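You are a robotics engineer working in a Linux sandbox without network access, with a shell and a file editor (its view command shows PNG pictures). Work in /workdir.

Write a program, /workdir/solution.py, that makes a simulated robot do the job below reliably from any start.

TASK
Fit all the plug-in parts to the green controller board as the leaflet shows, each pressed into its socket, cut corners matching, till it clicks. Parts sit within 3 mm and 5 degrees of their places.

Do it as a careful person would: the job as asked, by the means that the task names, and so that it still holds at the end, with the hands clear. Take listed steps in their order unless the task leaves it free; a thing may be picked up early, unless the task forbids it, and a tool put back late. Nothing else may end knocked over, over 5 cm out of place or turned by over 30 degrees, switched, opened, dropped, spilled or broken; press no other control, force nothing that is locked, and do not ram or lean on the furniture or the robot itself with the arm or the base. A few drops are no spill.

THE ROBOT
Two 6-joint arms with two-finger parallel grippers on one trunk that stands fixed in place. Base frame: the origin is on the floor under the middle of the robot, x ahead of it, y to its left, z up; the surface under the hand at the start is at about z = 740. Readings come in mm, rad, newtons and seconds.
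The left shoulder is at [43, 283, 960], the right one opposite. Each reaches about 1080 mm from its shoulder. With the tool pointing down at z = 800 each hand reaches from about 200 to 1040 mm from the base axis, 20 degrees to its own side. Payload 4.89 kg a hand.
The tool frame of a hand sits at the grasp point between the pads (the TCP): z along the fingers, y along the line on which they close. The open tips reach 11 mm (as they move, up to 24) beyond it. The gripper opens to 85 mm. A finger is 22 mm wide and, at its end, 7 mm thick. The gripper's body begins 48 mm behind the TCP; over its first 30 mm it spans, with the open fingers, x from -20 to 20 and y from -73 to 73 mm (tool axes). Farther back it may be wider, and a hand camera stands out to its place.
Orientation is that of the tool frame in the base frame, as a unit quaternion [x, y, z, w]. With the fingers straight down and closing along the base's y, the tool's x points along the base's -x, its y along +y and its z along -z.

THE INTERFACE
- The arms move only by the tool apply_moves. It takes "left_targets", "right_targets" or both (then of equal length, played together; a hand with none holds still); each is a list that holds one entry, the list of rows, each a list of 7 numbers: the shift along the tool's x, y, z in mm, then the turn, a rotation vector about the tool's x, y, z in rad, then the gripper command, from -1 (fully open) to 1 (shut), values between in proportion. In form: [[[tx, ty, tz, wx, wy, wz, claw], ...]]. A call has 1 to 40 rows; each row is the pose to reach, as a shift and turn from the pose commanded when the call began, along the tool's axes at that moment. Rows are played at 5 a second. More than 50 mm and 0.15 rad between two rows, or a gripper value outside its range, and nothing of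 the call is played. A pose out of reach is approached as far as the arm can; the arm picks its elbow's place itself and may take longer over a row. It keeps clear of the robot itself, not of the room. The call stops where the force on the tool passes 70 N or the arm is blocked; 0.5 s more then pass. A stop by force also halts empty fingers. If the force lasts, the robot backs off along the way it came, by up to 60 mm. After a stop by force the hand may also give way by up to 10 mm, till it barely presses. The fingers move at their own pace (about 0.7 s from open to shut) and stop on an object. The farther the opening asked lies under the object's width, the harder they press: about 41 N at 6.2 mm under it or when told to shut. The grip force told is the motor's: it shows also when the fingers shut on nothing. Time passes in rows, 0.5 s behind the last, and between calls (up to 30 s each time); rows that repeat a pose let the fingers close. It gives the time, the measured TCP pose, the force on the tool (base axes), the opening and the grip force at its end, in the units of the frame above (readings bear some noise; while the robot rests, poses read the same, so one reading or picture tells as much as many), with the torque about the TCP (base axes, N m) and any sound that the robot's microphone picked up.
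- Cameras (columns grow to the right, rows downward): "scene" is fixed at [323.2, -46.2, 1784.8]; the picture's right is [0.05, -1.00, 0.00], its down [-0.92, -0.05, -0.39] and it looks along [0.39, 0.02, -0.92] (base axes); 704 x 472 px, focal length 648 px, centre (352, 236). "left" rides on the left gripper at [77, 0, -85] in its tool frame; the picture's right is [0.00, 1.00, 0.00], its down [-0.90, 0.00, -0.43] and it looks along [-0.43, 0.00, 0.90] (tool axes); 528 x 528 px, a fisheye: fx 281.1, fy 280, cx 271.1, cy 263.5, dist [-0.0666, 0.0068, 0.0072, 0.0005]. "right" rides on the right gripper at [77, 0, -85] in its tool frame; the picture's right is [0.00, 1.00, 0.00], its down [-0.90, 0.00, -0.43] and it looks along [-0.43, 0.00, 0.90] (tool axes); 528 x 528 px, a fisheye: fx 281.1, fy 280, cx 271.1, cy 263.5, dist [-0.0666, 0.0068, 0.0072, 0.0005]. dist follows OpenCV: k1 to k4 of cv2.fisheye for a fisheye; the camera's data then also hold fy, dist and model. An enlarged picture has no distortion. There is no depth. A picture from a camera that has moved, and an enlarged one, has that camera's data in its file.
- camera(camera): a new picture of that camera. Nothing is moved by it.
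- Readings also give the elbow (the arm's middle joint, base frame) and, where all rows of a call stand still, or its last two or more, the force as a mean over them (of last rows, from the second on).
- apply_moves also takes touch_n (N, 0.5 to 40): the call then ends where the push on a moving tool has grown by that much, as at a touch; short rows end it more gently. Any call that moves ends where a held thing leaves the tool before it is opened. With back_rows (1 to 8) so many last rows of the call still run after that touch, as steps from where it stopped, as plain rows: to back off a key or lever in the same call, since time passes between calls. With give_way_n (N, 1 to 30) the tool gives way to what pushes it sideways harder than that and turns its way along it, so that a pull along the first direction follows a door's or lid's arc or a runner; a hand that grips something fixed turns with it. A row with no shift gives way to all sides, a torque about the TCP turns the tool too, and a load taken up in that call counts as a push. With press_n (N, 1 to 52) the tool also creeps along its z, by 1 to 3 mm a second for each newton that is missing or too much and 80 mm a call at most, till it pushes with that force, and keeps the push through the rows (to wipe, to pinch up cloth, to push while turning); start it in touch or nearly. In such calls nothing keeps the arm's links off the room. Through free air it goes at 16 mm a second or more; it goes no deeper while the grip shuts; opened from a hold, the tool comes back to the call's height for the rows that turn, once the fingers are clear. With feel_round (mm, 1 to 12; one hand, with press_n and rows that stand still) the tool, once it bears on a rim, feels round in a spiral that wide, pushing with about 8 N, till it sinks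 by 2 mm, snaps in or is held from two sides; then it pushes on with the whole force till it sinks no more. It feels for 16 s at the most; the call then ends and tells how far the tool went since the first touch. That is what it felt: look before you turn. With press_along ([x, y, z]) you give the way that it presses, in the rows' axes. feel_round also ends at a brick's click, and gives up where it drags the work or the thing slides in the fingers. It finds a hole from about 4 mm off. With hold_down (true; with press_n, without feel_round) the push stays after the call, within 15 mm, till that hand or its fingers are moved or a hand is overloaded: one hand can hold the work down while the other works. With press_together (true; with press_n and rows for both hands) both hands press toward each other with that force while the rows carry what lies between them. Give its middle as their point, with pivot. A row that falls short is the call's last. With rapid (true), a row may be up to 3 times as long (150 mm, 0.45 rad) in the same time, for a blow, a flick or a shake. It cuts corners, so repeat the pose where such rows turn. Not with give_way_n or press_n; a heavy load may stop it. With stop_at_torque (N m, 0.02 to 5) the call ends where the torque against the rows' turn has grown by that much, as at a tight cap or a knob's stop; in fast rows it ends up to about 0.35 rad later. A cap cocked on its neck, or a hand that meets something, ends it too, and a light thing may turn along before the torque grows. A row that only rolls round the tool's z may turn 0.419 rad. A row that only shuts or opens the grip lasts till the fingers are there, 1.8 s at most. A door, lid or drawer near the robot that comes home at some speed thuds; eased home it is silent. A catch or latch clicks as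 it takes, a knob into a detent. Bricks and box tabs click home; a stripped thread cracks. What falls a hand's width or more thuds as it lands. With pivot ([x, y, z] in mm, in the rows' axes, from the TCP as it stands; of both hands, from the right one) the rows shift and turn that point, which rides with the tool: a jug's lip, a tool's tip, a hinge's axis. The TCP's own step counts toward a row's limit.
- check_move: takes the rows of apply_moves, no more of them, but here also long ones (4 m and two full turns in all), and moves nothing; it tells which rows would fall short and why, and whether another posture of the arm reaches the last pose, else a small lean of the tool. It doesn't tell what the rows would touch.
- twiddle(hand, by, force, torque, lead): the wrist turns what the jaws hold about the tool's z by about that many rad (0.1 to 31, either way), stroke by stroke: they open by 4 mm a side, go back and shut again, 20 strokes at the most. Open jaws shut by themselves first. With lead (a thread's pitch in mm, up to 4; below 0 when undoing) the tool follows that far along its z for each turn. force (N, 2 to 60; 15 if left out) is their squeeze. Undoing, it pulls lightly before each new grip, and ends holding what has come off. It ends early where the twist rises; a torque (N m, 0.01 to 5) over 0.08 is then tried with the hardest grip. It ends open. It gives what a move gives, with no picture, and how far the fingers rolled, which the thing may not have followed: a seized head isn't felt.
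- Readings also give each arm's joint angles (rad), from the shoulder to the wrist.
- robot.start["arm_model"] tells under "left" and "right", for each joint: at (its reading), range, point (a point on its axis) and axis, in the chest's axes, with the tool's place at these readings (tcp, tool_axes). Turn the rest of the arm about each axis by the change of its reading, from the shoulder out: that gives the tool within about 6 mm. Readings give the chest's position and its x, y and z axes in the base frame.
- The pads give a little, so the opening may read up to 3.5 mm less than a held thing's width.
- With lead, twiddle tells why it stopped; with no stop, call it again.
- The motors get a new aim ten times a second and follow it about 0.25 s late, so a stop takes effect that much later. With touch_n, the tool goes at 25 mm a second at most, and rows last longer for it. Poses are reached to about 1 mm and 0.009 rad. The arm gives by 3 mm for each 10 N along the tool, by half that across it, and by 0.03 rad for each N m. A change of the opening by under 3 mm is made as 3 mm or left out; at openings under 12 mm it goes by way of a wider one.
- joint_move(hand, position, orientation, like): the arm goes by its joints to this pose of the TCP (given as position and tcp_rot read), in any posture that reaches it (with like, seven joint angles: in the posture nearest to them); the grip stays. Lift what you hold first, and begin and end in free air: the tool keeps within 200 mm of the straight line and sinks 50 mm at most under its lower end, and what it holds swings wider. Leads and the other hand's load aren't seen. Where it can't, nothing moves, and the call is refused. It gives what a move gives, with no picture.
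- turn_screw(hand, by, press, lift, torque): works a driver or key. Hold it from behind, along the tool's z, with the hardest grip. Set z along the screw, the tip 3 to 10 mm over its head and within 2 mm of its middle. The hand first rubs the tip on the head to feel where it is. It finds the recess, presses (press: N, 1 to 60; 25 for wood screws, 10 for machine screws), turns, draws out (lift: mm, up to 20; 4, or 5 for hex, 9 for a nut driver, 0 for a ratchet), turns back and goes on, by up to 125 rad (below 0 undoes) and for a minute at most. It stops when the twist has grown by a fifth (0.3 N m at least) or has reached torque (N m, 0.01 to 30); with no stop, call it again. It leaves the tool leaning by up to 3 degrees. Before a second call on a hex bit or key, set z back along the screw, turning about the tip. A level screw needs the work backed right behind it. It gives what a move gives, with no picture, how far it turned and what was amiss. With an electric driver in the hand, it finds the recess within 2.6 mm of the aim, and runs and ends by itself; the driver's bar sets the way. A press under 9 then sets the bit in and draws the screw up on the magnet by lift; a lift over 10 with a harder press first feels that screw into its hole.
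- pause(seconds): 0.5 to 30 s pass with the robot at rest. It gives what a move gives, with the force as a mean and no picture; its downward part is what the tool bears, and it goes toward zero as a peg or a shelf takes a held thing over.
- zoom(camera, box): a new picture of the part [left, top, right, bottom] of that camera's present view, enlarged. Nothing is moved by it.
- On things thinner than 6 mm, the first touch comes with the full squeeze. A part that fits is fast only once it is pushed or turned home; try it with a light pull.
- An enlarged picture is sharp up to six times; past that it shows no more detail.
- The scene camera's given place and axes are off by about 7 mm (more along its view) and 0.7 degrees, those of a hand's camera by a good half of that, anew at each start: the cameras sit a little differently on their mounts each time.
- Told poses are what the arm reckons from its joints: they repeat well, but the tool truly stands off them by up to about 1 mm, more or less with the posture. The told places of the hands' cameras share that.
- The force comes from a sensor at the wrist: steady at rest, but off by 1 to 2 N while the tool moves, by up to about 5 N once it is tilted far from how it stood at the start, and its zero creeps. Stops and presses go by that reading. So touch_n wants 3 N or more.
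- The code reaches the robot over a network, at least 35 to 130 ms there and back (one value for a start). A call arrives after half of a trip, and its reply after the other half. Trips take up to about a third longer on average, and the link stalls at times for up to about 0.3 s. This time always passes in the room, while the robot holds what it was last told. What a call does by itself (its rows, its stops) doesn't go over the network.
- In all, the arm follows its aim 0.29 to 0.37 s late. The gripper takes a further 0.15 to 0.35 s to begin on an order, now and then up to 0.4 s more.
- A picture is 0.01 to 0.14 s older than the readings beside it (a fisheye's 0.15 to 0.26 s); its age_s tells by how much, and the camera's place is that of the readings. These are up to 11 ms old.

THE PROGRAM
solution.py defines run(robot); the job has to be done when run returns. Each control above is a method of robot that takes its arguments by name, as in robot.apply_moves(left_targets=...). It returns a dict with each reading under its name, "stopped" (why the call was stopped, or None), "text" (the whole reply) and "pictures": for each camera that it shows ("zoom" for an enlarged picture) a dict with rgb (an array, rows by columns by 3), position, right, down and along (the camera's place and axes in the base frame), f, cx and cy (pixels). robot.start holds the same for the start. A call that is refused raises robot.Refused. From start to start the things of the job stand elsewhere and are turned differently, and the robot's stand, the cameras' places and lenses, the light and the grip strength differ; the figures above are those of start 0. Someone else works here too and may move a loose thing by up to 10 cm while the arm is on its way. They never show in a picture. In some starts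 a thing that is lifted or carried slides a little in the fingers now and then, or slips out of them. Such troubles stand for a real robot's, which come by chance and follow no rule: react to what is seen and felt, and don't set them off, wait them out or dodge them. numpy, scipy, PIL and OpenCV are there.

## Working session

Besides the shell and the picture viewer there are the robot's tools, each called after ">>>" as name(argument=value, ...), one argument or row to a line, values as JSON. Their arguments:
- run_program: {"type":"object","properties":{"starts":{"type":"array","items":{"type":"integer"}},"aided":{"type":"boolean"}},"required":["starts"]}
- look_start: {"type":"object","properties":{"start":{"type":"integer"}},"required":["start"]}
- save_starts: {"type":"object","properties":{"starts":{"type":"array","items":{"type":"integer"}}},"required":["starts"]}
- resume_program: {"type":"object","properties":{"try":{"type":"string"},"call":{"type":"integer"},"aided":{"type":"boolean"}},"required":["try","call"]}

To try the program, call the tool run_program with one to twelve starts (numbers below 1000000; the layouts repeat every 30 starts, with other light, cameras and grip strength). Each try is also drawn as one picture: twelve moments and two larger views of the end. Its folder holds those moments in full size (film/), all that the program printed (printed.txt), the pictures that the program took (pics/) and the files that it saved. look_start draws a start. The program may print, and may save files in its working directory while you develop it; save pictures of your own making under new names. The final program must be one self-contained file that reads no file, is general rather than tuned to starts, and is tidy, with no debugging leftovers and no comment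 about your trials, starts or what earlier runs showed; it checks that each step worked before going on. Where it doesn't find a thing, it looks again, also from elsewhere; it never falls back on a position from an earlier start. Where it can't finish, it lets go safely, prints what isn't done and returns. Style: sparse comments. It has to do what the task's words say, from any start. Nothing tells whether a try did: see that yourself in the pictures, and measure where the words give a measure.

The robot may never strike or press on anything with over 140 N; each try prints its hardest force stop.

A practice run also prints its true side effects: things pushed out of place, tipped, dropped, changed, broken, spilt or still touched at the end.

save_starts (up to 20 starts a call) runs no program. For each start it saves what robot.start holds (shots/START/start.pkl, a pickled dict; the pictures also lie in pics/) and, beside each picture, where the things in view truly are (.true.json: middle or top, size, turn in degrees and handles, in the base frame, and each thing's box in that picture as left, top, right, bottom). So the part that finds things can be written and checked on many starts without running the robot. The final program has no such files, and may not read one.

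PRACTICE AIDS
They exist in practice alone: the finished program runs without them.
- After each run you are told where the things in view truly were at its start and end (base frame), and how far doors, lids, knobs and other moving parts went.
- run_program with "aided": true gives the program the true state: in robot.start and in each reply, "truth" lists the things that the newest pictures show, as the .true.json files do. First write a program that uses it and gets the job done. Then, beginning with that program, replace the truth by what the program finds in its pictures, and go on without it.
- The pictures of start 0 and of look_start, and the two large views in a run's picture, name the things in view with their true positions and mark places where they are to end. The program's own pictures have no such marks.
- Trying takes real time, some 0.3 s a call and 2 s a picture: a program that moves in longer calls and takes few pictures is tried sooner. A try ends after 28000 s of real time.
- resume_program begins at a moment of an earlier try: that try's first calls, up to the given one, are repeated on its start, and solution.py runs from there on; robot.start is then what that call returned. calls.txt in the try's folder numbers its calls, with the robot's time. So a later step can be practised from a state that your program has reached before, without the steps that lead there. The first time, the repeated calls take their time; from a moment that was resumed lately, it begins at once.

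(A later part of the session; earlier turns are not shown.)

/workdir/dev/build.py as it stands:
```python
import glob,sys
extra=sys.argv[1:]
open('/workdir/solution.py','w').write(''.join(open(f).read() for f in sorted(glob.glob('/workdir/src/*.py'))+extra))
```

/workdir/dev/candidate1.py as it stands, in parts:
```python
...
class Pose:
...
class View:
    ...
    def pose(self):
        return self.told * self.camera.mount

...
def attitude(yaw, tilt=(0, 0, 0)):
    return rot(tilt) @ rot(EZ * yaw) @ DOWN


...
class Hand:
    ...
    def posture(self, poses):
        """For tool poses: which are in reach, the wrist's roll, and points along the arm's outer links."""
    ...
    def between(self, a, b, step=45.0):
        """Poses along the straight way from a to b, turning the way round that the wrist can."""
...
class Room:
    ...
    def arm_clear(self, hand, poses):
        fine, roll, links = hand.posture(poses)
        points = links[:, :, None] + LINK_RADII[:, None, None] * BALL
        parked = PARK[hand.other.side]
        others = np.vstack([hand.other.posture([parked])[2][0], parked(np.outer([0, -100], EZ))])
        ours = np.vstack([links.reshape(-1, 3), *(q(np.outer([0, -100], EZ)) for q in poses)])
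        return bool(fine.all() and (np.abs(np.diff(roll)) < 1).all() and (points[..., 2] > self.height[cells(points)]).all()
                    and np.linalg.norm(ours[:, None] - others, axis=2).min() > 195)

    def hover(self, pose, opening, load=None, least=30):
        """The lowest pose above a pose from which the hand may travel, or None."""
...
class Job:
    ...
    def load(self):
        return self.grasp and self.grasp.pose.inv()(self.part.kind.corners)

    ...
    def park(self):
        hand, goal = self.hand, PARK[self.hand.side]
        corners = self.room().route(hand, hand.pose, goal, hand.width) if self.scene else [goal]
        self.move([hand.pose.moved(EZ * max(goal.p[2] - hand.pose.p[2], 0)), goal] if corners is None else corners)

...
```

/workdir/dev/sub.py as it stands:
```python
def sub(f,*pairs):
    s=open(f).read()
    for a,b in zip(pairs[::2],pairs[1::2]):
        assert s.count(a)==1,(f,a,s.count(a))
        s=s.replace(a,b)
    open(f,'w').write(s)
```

>>> run_program(
  starts=[0],
  aided=true,
)

```text
start 0: the program ran to its end; ended at 40 s after 502 calls; force stops 0; side effects: none; picture: runs/039_start0/film.png
truly, at the start (base frame, mm): grey timer module middle [713.0, -333.0, 752.0], turned 10.0 degrees; blue relay board middle [724.0, -433.0, 749.0], turned 115.0 degrees; blue relay board middle [485.0, 153.0, 749.0], turned -9.0 degrees; blue relay board middle [802.0, 235.0, 749.0], turned -24.0 degrees; black buzzer board middle [800.0, 190.0, 753.0], turned -1.0 degrees; orange fuse carrier middle [793.0, 129.0, 746.0], turned -155.0 degrees; red fuse carrier middle [503.0, -91.0, 746.0], turned -6.0 degrees; red lamp board middle [632.0, 385.0, 748.0], turned 22.0 degrees; yellow lamp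 board middle [929.0, -189.0, 748.0], turned 28.0 degrees; green lamp board middle [828.0, 417.0, 748.0], turned 129.0 degrees; green lamp board middle [803.0, 50.0, 748.0], turned 10.0 degrees; red lamp board middle [575.0, -199.0, 748.0], turned 86.0 degrees; yellow lamp board middle [664.0, 266.0, 755.0], turned 155.0 degrees; white coding block middle [682.0, -266.0, 753.0], turned -79.0 degrees; orange terminal block middle [532.0, 323.0, 747.0], turned -109.0 degrees; grey terminal block middle [499.0, -225.0, 747.0], turned -69.0 degrees
truly, at the end (base frame, mm): grey timer module middle [713.0, -333.0, 752.0], turned 10.0 degrees; blue relay board middle [724.0, -433.0, 749.0], turned 115.0 degrees; blue relay board middle [485.0, 153.0, 749.0], turned -9.0 degrees; blue relay board middle [802.0, 235.0, 749.0], turned -24.0 degrees; black buzzer board middle [800.0, 190.0, 753.0], turned -1.0 degrees; orange fuse carrier middle [793.0, 129.0, 746.0], turned -155.0 degrees; red fuse carrier middle [503.0, -91.0, 746.0], turned -6.0 degrees; red lamp board middle [632.0, 385.0, 748.0], turned 22.0 degrees; yellow lamp board middle [929.0, -189.0, 748.0], turned 28.0 degrees; green lamp board middle [828.0, 417.0, 748.0], turned 129.0 degrees; green lamp board middle [803.0, 50.0, 748.0], turned 10.0 degrees; red lamp board middle [575.0, -199.0, 748.0], turned 86.0 degrees; yellow lamp board middle [664.0, 266.0, 755.0], turned 155.0 degrees; white coding block middle [682.0, -266.0, 753.0], turned -79.0 degrees; orange terminal block middle [532.0, 323.0, 747.0], turned -109.0 degrees; grey terminal block middle [499.0, -225.0, 747.0], turned -69.0 degrees
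```

```bash
cd /workdir; export OMP_NUM_THREADS=1 OPENBLAS_NUM_THREADS=1; cp dev/candidate1.py solution.py; python3 - <<'E'
import pickle,re,collections,numpy as np
o=pickle.load(open('runs/039_start0/meet.pkl','rb'))
print(collections.Counter(re.sub(r'[-\d.]+','#',x[3])[:130] for x in o).most_common(8))
for side in 'left','right':
    for lo in range(185,340,15):
        s=[x for x in o if x[0]==side and lo<=x[1]<lo+15]
        print(side,lo,len(s),sum('other arm' in x[3] for x in s),sum('meet' in x[3] and 'other arm' not in x[3] for x in s))
E
```

```text
[('every row is in reach', 434), ('left hand would fall short: row #, #, # (row #: joint # at its end (# is at the shoulder); short by # mm and # rad; another postur', 16), ('right hand would fall short: row #, #, # (row #: joint # at its end (# is at the shoulder); short by # mm and # rad; another postu', 14), ('right hand would fall short: row # (row #: joint # at its end (# is at the shoulder); short by # mm and # rad; another posture of ', 10), ('right hand would fall short: row #, # (row #: joint # at its end (# is at the shoulder); short by # mm and # rad; another posture ', 7), ('right hand would fall short: row #, #, #, # (row #: joint # at its end (# is at the shoulder); short by # mm and # rad; another po', 6), ('left hand would fall short: row # (row #: joint # at its end (# is at the shoulder); short by # mm and # rad; another posture of t', 5), ('left hand would fall short: row #, #, #, # (row #: joint # at its end (# is at the shoulder); short by # mm and # rad; another pos', 5)]
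left 185 22 0 0
left 200 25 0 0
left 215 20 0 0
left 230 29 0 0
left 245 29 0 0
left 260 26 0 0
left 275 16 0 0
left 290 22 0 0
left 305 25 0 0
left 320 30 0 0
left 335 6 0 0
right 185 20 0 0
right 200 24 0 0
right 215 16 0 0
right 230 27 0 0
right 245 22 0 0
right 260 31 0 0
right 275 20 0 0
right 290 24 0 0
right 305 25 0 0
right 320 33 0 0
right 335 8 0 0
```

```bash
cd /workdir; export OMP_NUM_THREADS=1 OPENBLAS_NUM_THREADS=1; python3 - <<'E'
import pickle,re,collections,numpy as np,glob
from solution import *
np.set_printoptions(precision=0,suppress=True,linewidth=200)
class R: pass
r=R();r.start=pickle.load(open('shots/0/start.pkl','rb'))
H={s:Hand(r,s) for s in('left','right')}
print(np.array(r.start['arm_model']['left']['point'])+r.start['chest position'])
o=pickle.load(open('runs/039_start0/meet.pkl','rb'))
print(set(m for x in o for m in re.findall(r'row \d+: ([a-z ]+)',x[3])))
for side,oth in (('right','left'),('left','right')):
    rows=[]
    for x in o:
        if x[0]!=side: continue
        links=H[side].posture([Pose(x[5],x[4])])[2][0]
        d=np.linalg.norm(links-H[oth].base,axis=1)
        rows.append((d.min(),x[1],links[0],x[3][:70]))
    for q in sorted(rows,key=lambda q:q[0])[:14]: print(side,'%.0f %.0f'%q[:2],q[2],q[3])
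E
```

```text
[[  60.  420.  960.]
 [  43.  283.  960.]
 [  43.  283.  960.]
 [ 192.  396. 1363.]
 [ 577.  348. 1306.]
 [ 561.  222. 1306.]
 [ 660.  209. 1206.]]
{'joint '}
right 249 216 [ 197.  307. 1135.] right hand would fall short: row 11 (row 11: joint 6 at its end (1 is 
right 270 190 [ 300.  304. 1003.] every row is in reach
right 291 223 [ 236.  240. 1105.] every row is in reach
right 293 191 [ 320.  295. 1016.] right hand would fall short: row 12, 13, 14 (row 12: joint 6 at its en
right 297 283 [ 257.  206. 1020.] every row is in reach
right 305 192 [ 318.  283. 1051.] every row is in reach
right 306 187 [ 337.  300. 1012.] every row is in reach
right 315 304 [ 192.  189. 1129.] every row is in reach
right 315 226 [ 314.  250. 1038.] every row is in reach
right 318 282 [ 277.  199. 1033.] every row is in reach
right 321 187 [ 351.  291. 1041.] every row is in reach
right 321 237 [ 226.  238. 1167.] every row is in reach
right 331 216 [419. 378. 915.] right hand would fall short: row 12, 13, 14, 15 (row 12: joint 6 at it
right 333 212 [389. 313. 960.] every row is in reach
left 336 188 [ 237. -155. 1067.] every row is in reach
left 343 191 [ 268. -155. 1021.] every row is in reach
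left 390 236 [ 340. -148.  945.] every row is in reach
left 404 246 [ 262.  -88. 1068.] every row is in reach
left 405 209 [ 364. -155.  996.] every row is in reach
left 410 201 [ 461. -267.  988.] every row is in reach
left 417 256 [ 344. -115.  960.] every row is in reach
left 418 214 [ 491. -297.  983.] every row is in reach
left 418 220 [ 384. -156.  984.] every row is in reach
left 419 195 [ 436. -215. 1010.] every row is in reach
left 420 244 [ 247.  -57. 1058.] every row is in reach
left 421 237 [ 325. -101. 1033.] every row is in reach
left 426 205 [ 474. -253. 1013.] every row is in reach
left 426 202 [ 345. -133. 1096.] every row is in reach
```

```bash
cd /workdir; cat > dev/x_meet.py <<'E'

def run(robot):
    job=Job(robot)
    for job.hand in job.hands: job.park()
    rng=np.random.default_rng(0)
    out=[]
    hand=job.hands[1]
    q=Pose(Rotation.from_quat([0.016,0.933,-0.008,0.359]).as_matrix(),[433,305,818.1])
    via=Pose(hand.pose.R,(560,0,930))
    print(robot.check_move(**hand.rows([via,Pose(q.R,via.p),q]))['text'][:400])
    for hand in job.hands:
        parked=PARK[hand.other.side]
        others=np.vstack([hand.other.posture([parked])[2][0], parked(np.outer([0,-100],EZ))])
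        n=0
        while n<300:
            p=np.array([rng.uniform(300,550),np.sign(parked.p[1])*rng.uniform(0,450),rng.uniform(770,950)])
            a=rng.uniform(0,7);l=rng.uniform(0,1)
            q=Pose(attitude(rng.uniform(-3.2,3.2),(l*np.cos(a),l*np.sin(a),0)),p)
            fine,roll,links=hand.posture([q])
            if not fine[0] or abs(roll[0])>2: continue
            ours=np.vstack([links.reshape(-1,3),q(np.outer([0,-100],EZ))])
            d=np.linalg.norm(ours[:,None]-others,axis=2).min()
            b=np.linalg.norm(ours-hand.other.base,axis=1).min()
            if not (d>195 and b<330): continue
            via=Pose(hand.pose.R,(560,0,930))
            mid=Pose(q.R,(560,0,930))
            poses=[via]+hand.between(via,mid,200)[2::3]+[mid,q]
            try: t=robot.check_move(**hand.rows(poses))['text']
            except robot.Refused as e: t='REF '+str(e)
            out.append((hand.side,d,b,t,q.p,q.R));n+=1
    import pickle;pickle.dump(out,open('meet.pkl','wb'))
E
python3 dev/build.py dev/x_meet.py
```

```text
(no output)
```

>>> run_program(
  starts=[0],
  aided=true,
)

```text
start 0: the program ran to its end; ended at 77 s after 603 calls; force stops 0; side effects: none; picture: runs/040_start0/film.png
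truly, at the start (base frame, mm): grey timer module middle [713.0, -333.0, 752.0], turned 10.0 degrees; blue relay board middle [724.0, -433.0, 749.0], turned 115.0 degrees; blue relay board middle [485.0, 153.0, 749.0], turned -9.0 degrees; blue relay board middle [802.0, 235.0, 749.0], turned -24.0 degrees; black buzzer board middle [800.0, 190.0, 753.0], turned -1.0 degrees; orange fuse carrier middle [793.0, 129.0, 746.0], turned -155.0 degrees; red fuse carrier middle [503.0, -91.0, 746.0], turned -6.0 degrees; red lamp board middle [632.0, 385.0, 748.0], turned 22.0 degrees; yellow lamp board middle [929.0, -189.0, 748.0], turned 28.0 degrees; green lamp board middle [828.0, 417.0, 748.0], turned 129.0 degrees; green lamp board middle [803.0, 50.0, 748.0], turned 10.0 degrees; red lamp board middle [575.0, -199.0, 748.0], turned 86.0 degrees; yellow lamp board middle [664.0, 266.0, 755.0], turned 155.0 degrees; white coding block middle [682.0, -266.0, 753.0], turned -79.0 degrees; orange terminal block middle [532.0, 323.0, 747.0], turned -109.0 degrees; grey terminal block middle [499.0, -225.0, 747.0], turned -69.0 degrees
truly, at the end (base frame, mm): grey timer module middle [713.0, -333.0, 752.0], turned 10.0 degrees; blue relay board middle [724.0, -433.0, 749.0], turned 115.0 degrees; blue relay board middle [485.0, 153.0, 749.0], turned -9.0 degrees; blue relay board middle [802.0, 235.0, 749.0], turned -24.0 degrees; black buzzer board middle [800.0, 190.0, 753.0], turned -1.0 degrees; orange fuse carrier middle [793.0, 129.0, 746.0], turned -155.0 degrees; red fuse carrier middle [503.0, -91.0, 746.0], turned -6.0 degrees; red lamp board middle [632.0, 385.0, 748.0], turned 22.0 degrees; yellow lamp board middle [929.0, -189.0, 748.0], turned 28.0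 degrees; green lamp board middle [828.0, 417.0, 748.0], turned 129.0 degrees; green lamp board middle [803.0, 50.0, 748.0], turned 10.0 degrees; red lamp board middle [575.0, -199.0, 748.0], turned 86.0 degrees; yellow lamp board middle [664.0, 266.0, 755.0], turned 155.0 degrees; white coding block middle [682.0, -266.0, 753.0], turned -79.0 degrees; orange terminal block middle [532.0, 323.0, 747.0], turned -109.0 degrees; grey terminal block middle [499.0, -225.0, 747.0], turned -69.0 degrees
right hand would fall short: row 3 (row 3: the arm would meet the other arm; short by 11.0 mm and 0.0 rad; no clear posture reaches the last pose from here; it does with the tool turned by [-0.122, 0.192, -0.122] rad about the base axes)
```

```bash
cd /workdir; export OMP_NUM_THREADS=1 OPENBLAS_NUM_THREADS=1; cp dev/candidate1.py solution.py; python3 - <<'E'
import pickle,re,collections,numpy as np
o=pickle.load(open('runs/040_start0/meet.pkl','rb'))
print(collections.Counter(m for x in o for m in re.findall(r'row \d+: ([a-z ]+)',x[3])))
for side in 'left','right':
    for lo in range(150,330,15):
        s=[x for x in o if x[0]==side and lo<=x[2]<lo+15]
        print(side,lo,len(s),sum('other arm' in x[3] for x in s),sum('meet' in x[3] and 'other arm' not in x[3] for x in s))
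E
```

```text
Counter({'the arm would meet the other arm': 27, 'the arm would meet the robot': 3})
left 150 1 0 0
left 165 0 0 0
left 180 0 0 0
left 195 0 0 0
left 210 0 0 0
left 225 0 0 0
left 240 0 0 0
left 255 0 0 0
left 270 8 0 0
left 285 30 0 0
left 300 71 0 1
left 315 190 0 2
right 150 0 0 0
right 165 0 0 0
right 180 0 0 0
right 195 1 1 0
right 210 4 4 0
right 225 5 4 0
right 240 8 4 0
right 255 11 3 0
right 270 42 6 0
right 285 47 3 0
right 300 80 1 0
right 315 101 0 0
```

```bash
cd /workdir; export OMP_NUM_THREADS=1 OPENBLAS_NUM_THREADS=1; python3 - <<'E'
import pickle,re,collections,numpy as np,glob
from solution import *
np.set_printoptions(precision=0,suppress=True,linewidth=200)
class R: pass
r=R();r.start=pickle.load(open('shots/0/start.pkl','rb'))
H={s:Hand(r,s) for s in('left','right')}
o=pickle.load(open('runs/040_start0/meet.pkl','rb'))
S=[x for x in o if x[0]=='right']
L=H['right'].posture([Pose(x[5],x[4]) for x in S])[2]
bad=np.array(['other arm' in x[3] for x in S])
for x,l in zip(S,L):
    if 'other arm' in x[3]: print(l[0],l[1],l[2],'%.0f %.0f'%x[1:3],re.findall(r'short by [\d.]+',x[3]))
res=[]
for c in product(range(-100,200,20),range(200,460,20),range(840,1150,30)):
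    d=np.linalg.norm(L-c,axis=2).min(1)
    t=np.sort(d[bad])[-2]
    res.append(((d[~bad]<=t).sum(),t,c))
print(sorted(res)[:10])
for x in o:
    if 'meet the robot' in x[3]: print(x[0],H[x[0]].posture([Pose(x[5],x[4])])[2][0][:3].ravel(),x[3][:140])
E
```

```text
[ 289.  269. 1124.] [ 242.  185. 1098.] [ 359.  120. 1098.] 204 290 ['short by 7.0']
[ 320.  260. 1071.] [ 269.  176. 1050.] [ 383.  107. 1050.] 211 279 ['short by 27.0']
[ 286.  252. 1106.] [ 238.  167. 1089.] [ 354.  101. 1089.] 223 275 ['short by 33.0']
[250. 350. 948.] [210. 258. 959.] [333. 205. 959.] 202 203 ['short by 67.0']
[ 193.  286. 1145.] [ 156.  193. 1139.] [ 281.  144. 1139.] 225 258 ['short by 14.0']
[252. 287. 981.] [209. 197. 968.] [329. 139. 968.] 227 234 ['short by 22.0']
[245. 317. 969.] [205. 228. 990.] [327. 173. 990.] 213 212 ['short by 42.0']
[243. 245. 985.] [201. 161. 952.] [321. 101. 952.] 263 254 ['short by 20.0']
[252. 293. 956.] [215. 216. 905.] [336. 158. 905.] 235 230 ['short by 41.0']
[ 232.  259. 1128.] [ 190.  171. 1107.] [ 311.  114. 1107.] 229 270 ['short by 6.0']
[235. 205. 982.] [ 198.  134. 1040.] [ 317.   72. 1040.] 301 278 ['short by 9.0']
[251. 235. 967.] [205. 147. 971.] [323.  85. 971.] 277 266 ['short by 12.0']
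[ 248.  141. 1023.] [203.  68. 971.] [317.  -2. 971.] 326 310 ['short by 4.0']
[271. 300. 940.] [231. 221. 988.] [351. 161. 988.] 234 243 ['short by 24.0']
[ 235.  258. 1043.] [203. 190. 977.] [323. 132. 977.] 211 252 ['short by 8.0']
[248. 269. 983.] [218. 208. 909.] [339. 150. 909.] 242 242 ['short by 25.0']
[ 293.  262. 1093.] [ 244.  175. 1096.] [ 361.  109. 1096.] 212 296 ['short by 17.0']
[ 331.  207. 1044.] [288. 145. 978.] [398.  69. 978.] 214 277 ['short by 7.0']
[ 281.  214. 1141.] [ 233.  134. 1105.] [ 348.   65. 1105.] 228 296 ['short by 4.0']
[277. 277. 962.] [237. 201. 910.] [355. 139. 910.] 238 260 ['short by 12.0']
[265. 314. 970.] [223. 225. 953.] [343. 167. 953.] 207 231 ['short by 47.0']
[ 234.  290. 1016.] [204. 225. 946.] [326. 170. 946.] 207 224 ['short by 37.0']
[268. 357. 934.] [234. 283. 990.] [356. 227. 990.] 203 218 ['short by 34.0']
[ 227.  279. 1014.] [196. 211. 948.] [319. 156. 948.] 226 225 ['short by 50.0']
[190. 429. 918.] [160. 334. 927.] [287. 293. 927.] 226 136 ['short by 202.0']
[262. 305. 963.] [218. 215. 967.] [339. 157. 967.] 219 232 ['short by 44.0']
[ 249.  277. 1134.] [ 205.  187. 1135.] [ 326.  129. 1135.] 214 281 ['short by 20.0']
[(np.int64(82), np.float64(235.1061848118092), (60, 280, 1050)), (np.int64(82), np.float64(295.7664964779917), (0, 300, 1050)), (np.int64(83), np.float64(279.01756687526256), (20, 300, 1050)), (np.int64(85), np.float64(219.45955703921211), (80, 280, 1050)), (np.int64(85), np.float64(252.7395553925623), (40, 280, 1050)), (np.int64(85), np.float64(262.9417837926758), (40, 300, 1050)), (np.int64(85), np.float64(270.05165204321503), (20, 280, 1050)), (np.int64(85), np.float64(306.78048528597986), (0, 320, 1050)), (np.int64(85), np.float64(314.0503233853988), (-20, 300, 1050)), (np.int64(85), np.float64(323.1511830602182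), (-20, 320, 1050))]
left [ 265. -206.  904.  216. -120.  915.  332.  -53.  915.] left hand would fall short: row 5 (row 5: the arm would meet the robot's body; short by 209.0 mm and 0.0 rad; no clear posture reaches the l
left [ 264. -181.  919.  215.  -98.  945.  330.  -29.  945.] left hand would fall short: row 10 (row 10: the arm would meet the robot's body; short by 203.0 mm and 0.035 rad; another posture of the arm
left [ 274. -179.  952.  222.  -95.  939.  336.  -24.  939.] left hand would fall short: row 5 (row 5: the arm would meet the robot's body; short by 34.0 mm and 0.0 rad; another posture of the arm reac
```

```bash
cd /workdir; PYTHONPATH=dev python3 - <<'E'
from sub import sub
sub('src/h_plan.py',"""                    and np.linalg.norm(ours[:, None] - others, axis=2).min() > 195)
""","""                    and np.linalg.norm(ours[:, None] - others, axis=2).min() > 195
                    and np.linalg.norm(ours - hand.other.base, axis=1).min() > 330)
""")
E
python3 dev/build.py; diff solution.py dev/candidate1.py; cat src/a_geometry.py src/c_view.py src/f_board.py
```

```text
1213,1214c1213
<                     and np.linalg.norm(ours[:, None] - others, axis=2).min() > 195
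<                     and np.linalg.norm(ours - hand.other.base, axis=1).min() > 330)
---
>                     and np.linalg.norm(ours[:, None] - others, axis=2).min() > 195)
"""Fits the plug-in parts to the controller board, in the order of the leaflet.

The hand cameras map the bench and find each part by matching a model of it. A part that lies is first stood up on the
table; then it is taken from above, lined up with its socket and pressed till it clicks. Lengths are in mm, forces in N.
"""
from copy import copy
from functools import cache
from itertools import islice, product

import cv2
import numpy as np
from numpy.lib.stride_tricks import sliding_window_view
from scipy import ndimage, sparse
from scipy.spatial import ConvexHull
from scipy.spatial.transform import Rotation

EX, EY, EZ = np.eye(3)
rad = np.radians


def rot(vector):
    return cv2.Rodrigues(np.array(vector, float))[0]


def rotvec(R):
    return Rotation.from_matrix(R).as_rotvec()


def unit(v):
    return v / np.maximum(np.linalg.norm(v, axis=-1, keepdims=True), 1e-9)


def angle(a, b):
    return np.arccos(np.clip(np.dot(a, b), -1, 1))


def swing(a, b):
    """The least rotation that takes direction a to direction b."""
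    return rot(unit(np.cross(a, b)) * angle(a, b))


class Pose:
    def __init__(self, R, p):
        self.R, self.p = np.array(R, float), np.array(p, float)

    def __call__(self, points):
        return points @ self.R.T + self.p

    def __mul__(self, other):
        return Pose(self.R @ other.R, self(other.p))

    def inv(self):
        return Pose(self.R.T, -self.p @ self.R)

    def moved(self, shift):
        return Pose(self.R, self.p + shift)


def outline(w, d, cut=0.0):
    """A rectangle; its two corners on the +y side are cut off."""
    x, y = w / 2, d / 2
    back = [(x, y - cut), (x - cut, y), (cut - x, y), (-x, y - cut)] if cut else [(x, y), (-x, y)]
    return np.array([(-x, -y), (x, -y)] + back)


def circle(r, n=20):
    a = np.arange(n) * 2 * np.pi / n
    return r * np.c_[np.cos(a), np.sin(a)]


def stack(*layers, at=(0, 0)):
    return np.vstack([np.c_[ring + at, np.full(len(ring), float(z))] for ring, z in layers])


def box(w, d, z0, z1, at=(0, 0)):
    return stack((outline(w, d), z0), (outline(w, d), z1), at=at)


def cylinder(r, z0, z1, at=(0, 0)):
    return stack((circle(r), z0), (circle(r), z1), at=at)


def dome(r, z0, z1):
    cap = [(circle(r * np.cos(a)), z1 - r + r * np.sin(a)) for a in rad([0, 20, 40, 60, 80])]
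    return stack((circle(r), z0), *cap)


def plug(w, d, cut, height=7.0, lead=1.0):
    full = outline(w, d, cut)
    return stack((outline(w - 2 * lead, d - 2 * lead, cut and cut - 0.6 * lead), 0), (full, lead), (full, height))


def along_ring(ring, z, step):
    """Points and tangents along a closed polygon, clear of its corners."""
    points, tangents = [], []
    for a, b in zip(ring, np.roll(ring, -1, 0)):
        n = max(1, round(np.linalg.norm(b - a) / step))
        points.append(a + np.outer((np.arange(n) + 0.5) / n, b - a))
        tangents.append(np.tile(unit(b - a), (n, 1)))
    points, tangents = np.vstack(points), np.vstack(tangents)
    return np.c_[points, np.full(len(points), float(z))], np.c_[tangents, np.zeros(len(points))]


def hidden(points, eye, hulls):
    """Which points have one of the convex hulls between them and the eye."""
    ray = unit(eye - points)
    covered = np.zeros(len(points), bool)
    for planes in hulls:
        rate = ray @ planes[:, :3].T
        t = -(points @ planes[:, :3].T + planes[:, 3]) / np.where(np.abs(rate) < 1e-9, 1e-9, rate)
        enter = np.where(rate <= -1e-9, t, 0).max(1).clip(0)
        covered |= np.where(rate > -1e-9, t, np.inf).min(1) > enter + 0.15
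    return covered


def planes_of(vertices):
    return np.unique(ConvexHull(vertices).equations.round(5), axis=0)


class Shape:
    """Convex solids, each (material, vertices), sampled along their edges and over their faces."""

    def __init__(self, solids, marks=(), step=1.2):
        self.solids = list(solids)
        self.hulls = [planes_of(v) for _, v in solids]
        self.corners = np.vstack([v for _, v in solids])
        self.size = np.ptp(self.corners, axis=0)
        edges, faces = [], []
        for k, (material, vertices) in enumerate([*solids, *marks]):
            hull = ConvexHull(vertices)
            normals = hull.equations[:, :3]
            for i, (simplex, neighbours) in enumerate(zip(hull.simplices, hull.neighbors)):
                for corner, j in enumerate(neighbours):
                    if j > i and normals[i] @ normals[j] < 0.9999:
                        a, b = vertices[np.delete(simplex, corner)]
                        length = np.linalg.norm(b - a)
                        n = max(1, round(length / step))
                        edges += [[*(a + (b - a) * (m + 0.5) / n), *unit(b - a), *normals[i], *normals[j], length / n]
                                  for m in range(n)]
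                if k < len(solids):
                    a, b, c = vertices[simplex]
                    n = int(np.linalg.norm(np.cross(b - a, c - a)) / 2 + (i * 0.618) % 1)
                    uv = np.outer(np.arange(n) + i, [0.7549, 0.5698]) % 1
                    uv = np.where(uv.sum(1, keepdims=True) > 1, 1 - uv, uv)
                    faces += [[*p, *normals[i], k] for p in a + uv @ [b - a, c - a]]
        edges, faces = np.array(edges), np.array(faces)
        self.point, self.tangent, self.side_a, self.side_b = np.split(edges[:, :12], 4, 1)
        self.length = edges[:, 12]
        self.crease = (self.side_a * self.side_b).sum(1) < 0.85
        self.skin, self.skin_normal, self.skin_owner = faces[:, :3], faces[:, 3:6], faces[:, 6].astype(int)

    def edges_seen(self, eye, screens=()):
        """Indices of the edge samples seen from the eye, and which of them lie on a solid's outline."""
        ray = eye - self.point
        a, b = (ray * self.side_a).sum(1) > 0, (ray * self.side_b).sum(1) > 0
        index = np.flatnonzero((a ^ b) | (a & b & self.crease))
        index = index[~hidden(self.point[index], eye, [*self.hulls, *screens])]
        return index, (a ^ b)[index]

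    def skin_seen(self, eye, screens=()):
        """Indices of the face samples seen from the eye, and how squarely they face it."""
        facing = (unit(eye - self.skin) * self.skin_normal).sum(1)
        index = np.flatnonzero(facing > 0.1)
        index = index[~hidden(self.skin[index], eye, [*self.hulls, *screens])]
        return index, facing[index]




def chroma(log):
    """Redness, blueness and brightness of logarithmic RGB values."""
    return np.stack([log[..., 0] - log[..., 1], log[..., 2] - log[..., 1], log.mean(-1)], -1)


def likeness(colours, material):
    """From 0 to 1: how well colours, as chroma gives them, suit a material."""
    a, b, tolerance, darkest, lightest = TINTS[material]
    along, offset = np.subtract(b, a), colours[..., :2] - a
    offset -= (offset @ along / (along @ along)).clip(0, 1)[..., None] * along
    light = colours[..., 2]
    inside = (np.minimum(light - darkest, lightest - light) / 0.3 + 0.5).clip(0, 1)
    return (np.exp(-((offset ** 2).sum(-1) / tolerance ** 2) ** 2) * inside).astype('f')


def detail(image):
    return (image - cv2.GaussianBlur(image, (0, 0), 4)).clip(-0.3, 0.3)


class View:
    """An enlarged picture, with the place that it was taken from and the fingers that hide part of it."""

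    def __init__(self, picture, camera, screens=()):
        U, _, V = np.linalg.svd(np.array([picture['right'], picture['down'], picture['along']]).T)
        self.told = Pose(U @ V, picture['position'])
        self.f, self.centre = picture['f'], np.array([picture['cx'], picture['cy']])
        self.camera, self.screens = camera, screens
        self.log = cv2.GaussianBlur(np.log(picture['rgb'].astype('f') + 20), (0, 0), 0.8)

    @property
    def pose(self):
        return self.told * self.camera.mount

    @property
    def eye(self):
        return self.told(self.camera.mount.p)

    def project(self, points):
        q = self.pose.inv()(points)
        return self.centre + self.f * q[..., :2] / np.maximum(q[..., 2:], 1)

    def frames(self, points, border=3):
        pixels = self.project(points)
        return ((pixels > border) & (pixels < np.array(self.log.shape[1::-1]) - 1 - border)).all(-1)

    def shows(self, points, border=3):
        shown = self.frames(points, border)
        shown[shown] = ~hidden(points[shown], self.eye, self.screens)
        return shown

    def pixel_size(self, point):
        return np.linalg.norm(point - self.eye) / self.f

    def sample(self, points, image=None):
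        """The picture's values at a two-dimensional array of points."""
        return cv2.remap(self.log if image is None else image, self.project(points).astype('f'), None,
                         cv2.INTER_LINEAR, borderMode=cv2.BORDER_REPLICATE)

    def patch(self, points, step):
        """Like sample, for points on a grid that may be coarser than the pixels."""
        blur = 0.4 * step / self.pixel_size(points.mean((0, 1)))
        return self.sample(points, cv2.GaussianBlur(self.log, (0, 0), blur) if blur > 0.6 else None)

    def colours(self, points, step):
        return chroma(self.patch(points, step)) - [*self.camera.cast, 0]

    def find_edges(self, points, tangents, reach, sign=0):
        """For each point: the direction across its edge, and the offset and contrast of the nearest real edge."""
        across = unit(np.cross(tangents, self.eye - points))
        pixel = self.pixel_size(points.mean(0))
        step = max(0.7 * pixel, reach / 12, 0.12)
        n = int(np.ceil(reach / step)) + 2
        t = np.arange(-n, n + 1) * step
        line = points[:, None] + across[:, None] * t[:, None]
        values = sum(self.sample(line + tangents[:, None] * k * max(0.35, pixel)) for k in (-1, 0, 1)) / 3
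        change = values[:, 2:] - values[:, :-2]
        slope = (sign * change.sum(2)).clip(0) if sign else np.linalg.norm(change, axis=2)
        before, here, after, t = slope[:, :-2], slope[:, 1:-1], slope[:, 2:], t[2:-2]
        peak = (here >= before) & (here >= after)
        best = np.arange(len(points)), (peak * np.sqrt(here) * np.exp(-(t / max(reach, step)) ** 2)).argmax(1)
        a, b, c = before[best], here[best], after[best]
        return across, t[best[1]] + step * ((a - c) / (2 * (a - 2 * b + c) - 1e-9)).clip(-0.5, 0.5), b * peak[best]


def robust_step(J, r, weight, scale, prior, pull):
    """Solves J x = r, discounting misfits beyond scale, with x drawn toward pull by the weights prior."""
    x, w = np.zeros(J.shape[1]), weight / 2
    for _ in range(6):
        x = np.linalg.solve(J.T @ (J * w[:, None]) + np.diag(prior), J.T @ (w * r) + prior * pull)
        w = weight / (1 + ((J @ x - r) / scale) ** 2)
    return x


def plane_grid(frame, half_x, half_y, step=1.0):
    """Points of a frame's xy plane: rows run along its x, columns along its y."""
    x, y = np.meshgrid(np.arange(-half_x, half_x + step / 2, step), np.arange(-half_y, half_y + step / 2, step),
                       indexing='ij')
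    return frame(np.stack([x, y, 0 * x], -1))


def level(position, yaw=0.0):
    return Pose(rot(EZ * yaw), position)


RIM_HEIGHT, SEATED = 27.5, 6.3
BLACK_SOCKETS = ('TIMER', 'F1', 'F2')
RAILS = [outline(14, 150) + (x, -2) for x in (-130, 130)]


def cream_rims(filled=()):
    return [KINDS[name].rim + (x, y) for label, name, x, y in PLAN if label not in (*BLACK_SOCKETS, *filled)]


def seat(board, socket):
    """The pose of a part that is fitted to a socket."""
    _, name, x, y = socket
    return board * level(np.array([x, y, -SEATED]) - KINDS[name].foot)


def match_board(view, around, reach, turns, step=1.0, filled=()):
    """Where near a pose the board's rails and empty sockets show best in a view: (score, pose)."""
    grid = plane_grid(around, 160 + reach, 160 + reach, step)
    shown = view.shows(grid)
    image = detail(view.patch(grid, step)[..., 0]) * shown
    best, n = (-np.inf, around), round(160 / step)
    for turn in turns:
        def corners(ring):
            return [(((ring @ rot(EZ * turn)[:2, :2].T)[:, ::-1] / step + n) * 16).astype(int)]

        pattern = np.zeros((2 * n + 1, 2 * n + 1), np.uint8)
        for rim in cream_rims(filled):
            cv2.polylines(pattern, corners(rim - unit(rim - rim.mean(0)) * 1.4), True, 255, 1, cv2.LINE_AA, 4)
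        for rail in RAILS:
            cv2.fillPoly(pattern, corners(rail), 90, cv2.LINE_AA, 4)
        pattern = detail(cv2.GaussianBlur(pattern.astype('f') / 255, (0, 0), 0.7))
        _, score, _, (j, i) = cv2.minMaxLoc(cv2.matchTemplate(image, pattern / np.abs(pattern).sum(), cv2.TM_CCORR))
        if score > best[0]:
            best = score, around * level([i * step - reach, j * step - reach, 0], turn)
    return best


def track_board(view, board, filled, screens=(), turn_slack=0.004):
    """Moves the board's pose onto its bright outlines in a view; also tells what share of them is matched."""
    rings = [along_ring(rail, -5.5, 4) for rail in RAILS] + [along_ring(rim, 0, 1.5) for rim in cream_rims(filled)]
    points, tangents = map(np.vstack, zip(*rings))
    seen = view.shows(board(points), 12) & ~hidden(board(points), view.eye, screens)
    if seen.sum() < 15:
        return board, 0.0
    start = board
    for reach in (3, 2, 1.2, 0.8):
        P = board(points[seen])
        across, offset, contrast = view.find_edges(P, tangents[seen] @ board.R.T, reach, sign=-1)
        middle = P.mean(0)
        J = np.c_[across[:, :2], np.cross(P - middle, across)[:, 2]]
        pull = np.r_[(start(board.inv()(middle)) - middle)[:2], rotvec(start.R @ board.R.T)[2]]
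        x = robust_step(J, offset, 1.0 * (contrast > 0.06), reach / 4, np.array([1.5, 1.5, turn_slack]) ** -2, pull)
        board = level(middle + [x[0], x[1], 0], x[2]) * level(-middle) * board
    return board, np.mean((np.abs(offset - J @ x) < 0.5) & (contrast > 0.06))


def calibrate(camera, views, board, height_slack):
    """Fits the camera's mount and the board's pose to the sockets' rims in several views."""
    points, tangents = map(np.vstack, zip(*(along_ring(rim, 0, 2.5) for rim in cream_rims())))
    height = board.p[2]
    found = [match_board(view, board, 16, rad([-2, -1, 0, 1, 2]))[1] for view in views]
    board = Pose(found[0].R, np.mean([f.p for f in found], 0))
    shifts = np.array([f.p - board.p for f in found])
    prior = np.r_[[4.0] * 3, [0.007] * 3, 100, 100, height_slack, 1, [0.4] * shifts.size] ** -2
    for reach in (2.5, 1.8, 1.2, 0.8, 0.8):
        blocks = []
        for k, view in enumerate(views):
            P = board(points) + shifts[k]
            across, offset, contrast = view.find_edges(P, tangents @ board.R.T, reach, sign=-1)
            J = np.zeros((len(P), len(prior)))
            J[:, :3], J[:, 3:6] = -across @ view.pose.R, -np.cross(P - view.eye, across) @ view.pose.R
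            J[:, 6:9], J[:, 9], J[:, 10 + 3 * k:13 + 3 * k] = across, np.cross(P - board.p, across)[:, 2], across
            blocks.append(np.c_[J, np.where(contrast > 0.1, offset, 9)][view.shows(P)])
        A = np.vstack(blocks)
        pull = -np.r_[camera.mount.p, rotvec(camera.mount.R), 0, 0, board.p[2] - height, 0, shifts.ravel()]
        x = robust_step(A[:, :-1], A[:, -1], 8.0 * (A[:, -1] < 9), reach / 5, prior, pull)
        camera.mount = camera.mount * Pose(rot(x[3:6]), x[:3])
        board, shifts = Pose(rot(EZ * x[9]) @ board.R, board.p + x[6:9]), shifts + x[10:].reshape(-1, 3)
    return board, np.mean(np.abs(A[:, -1]) < 0.4) > 0.5 and np.abs(shifts).max() < 2.5
```

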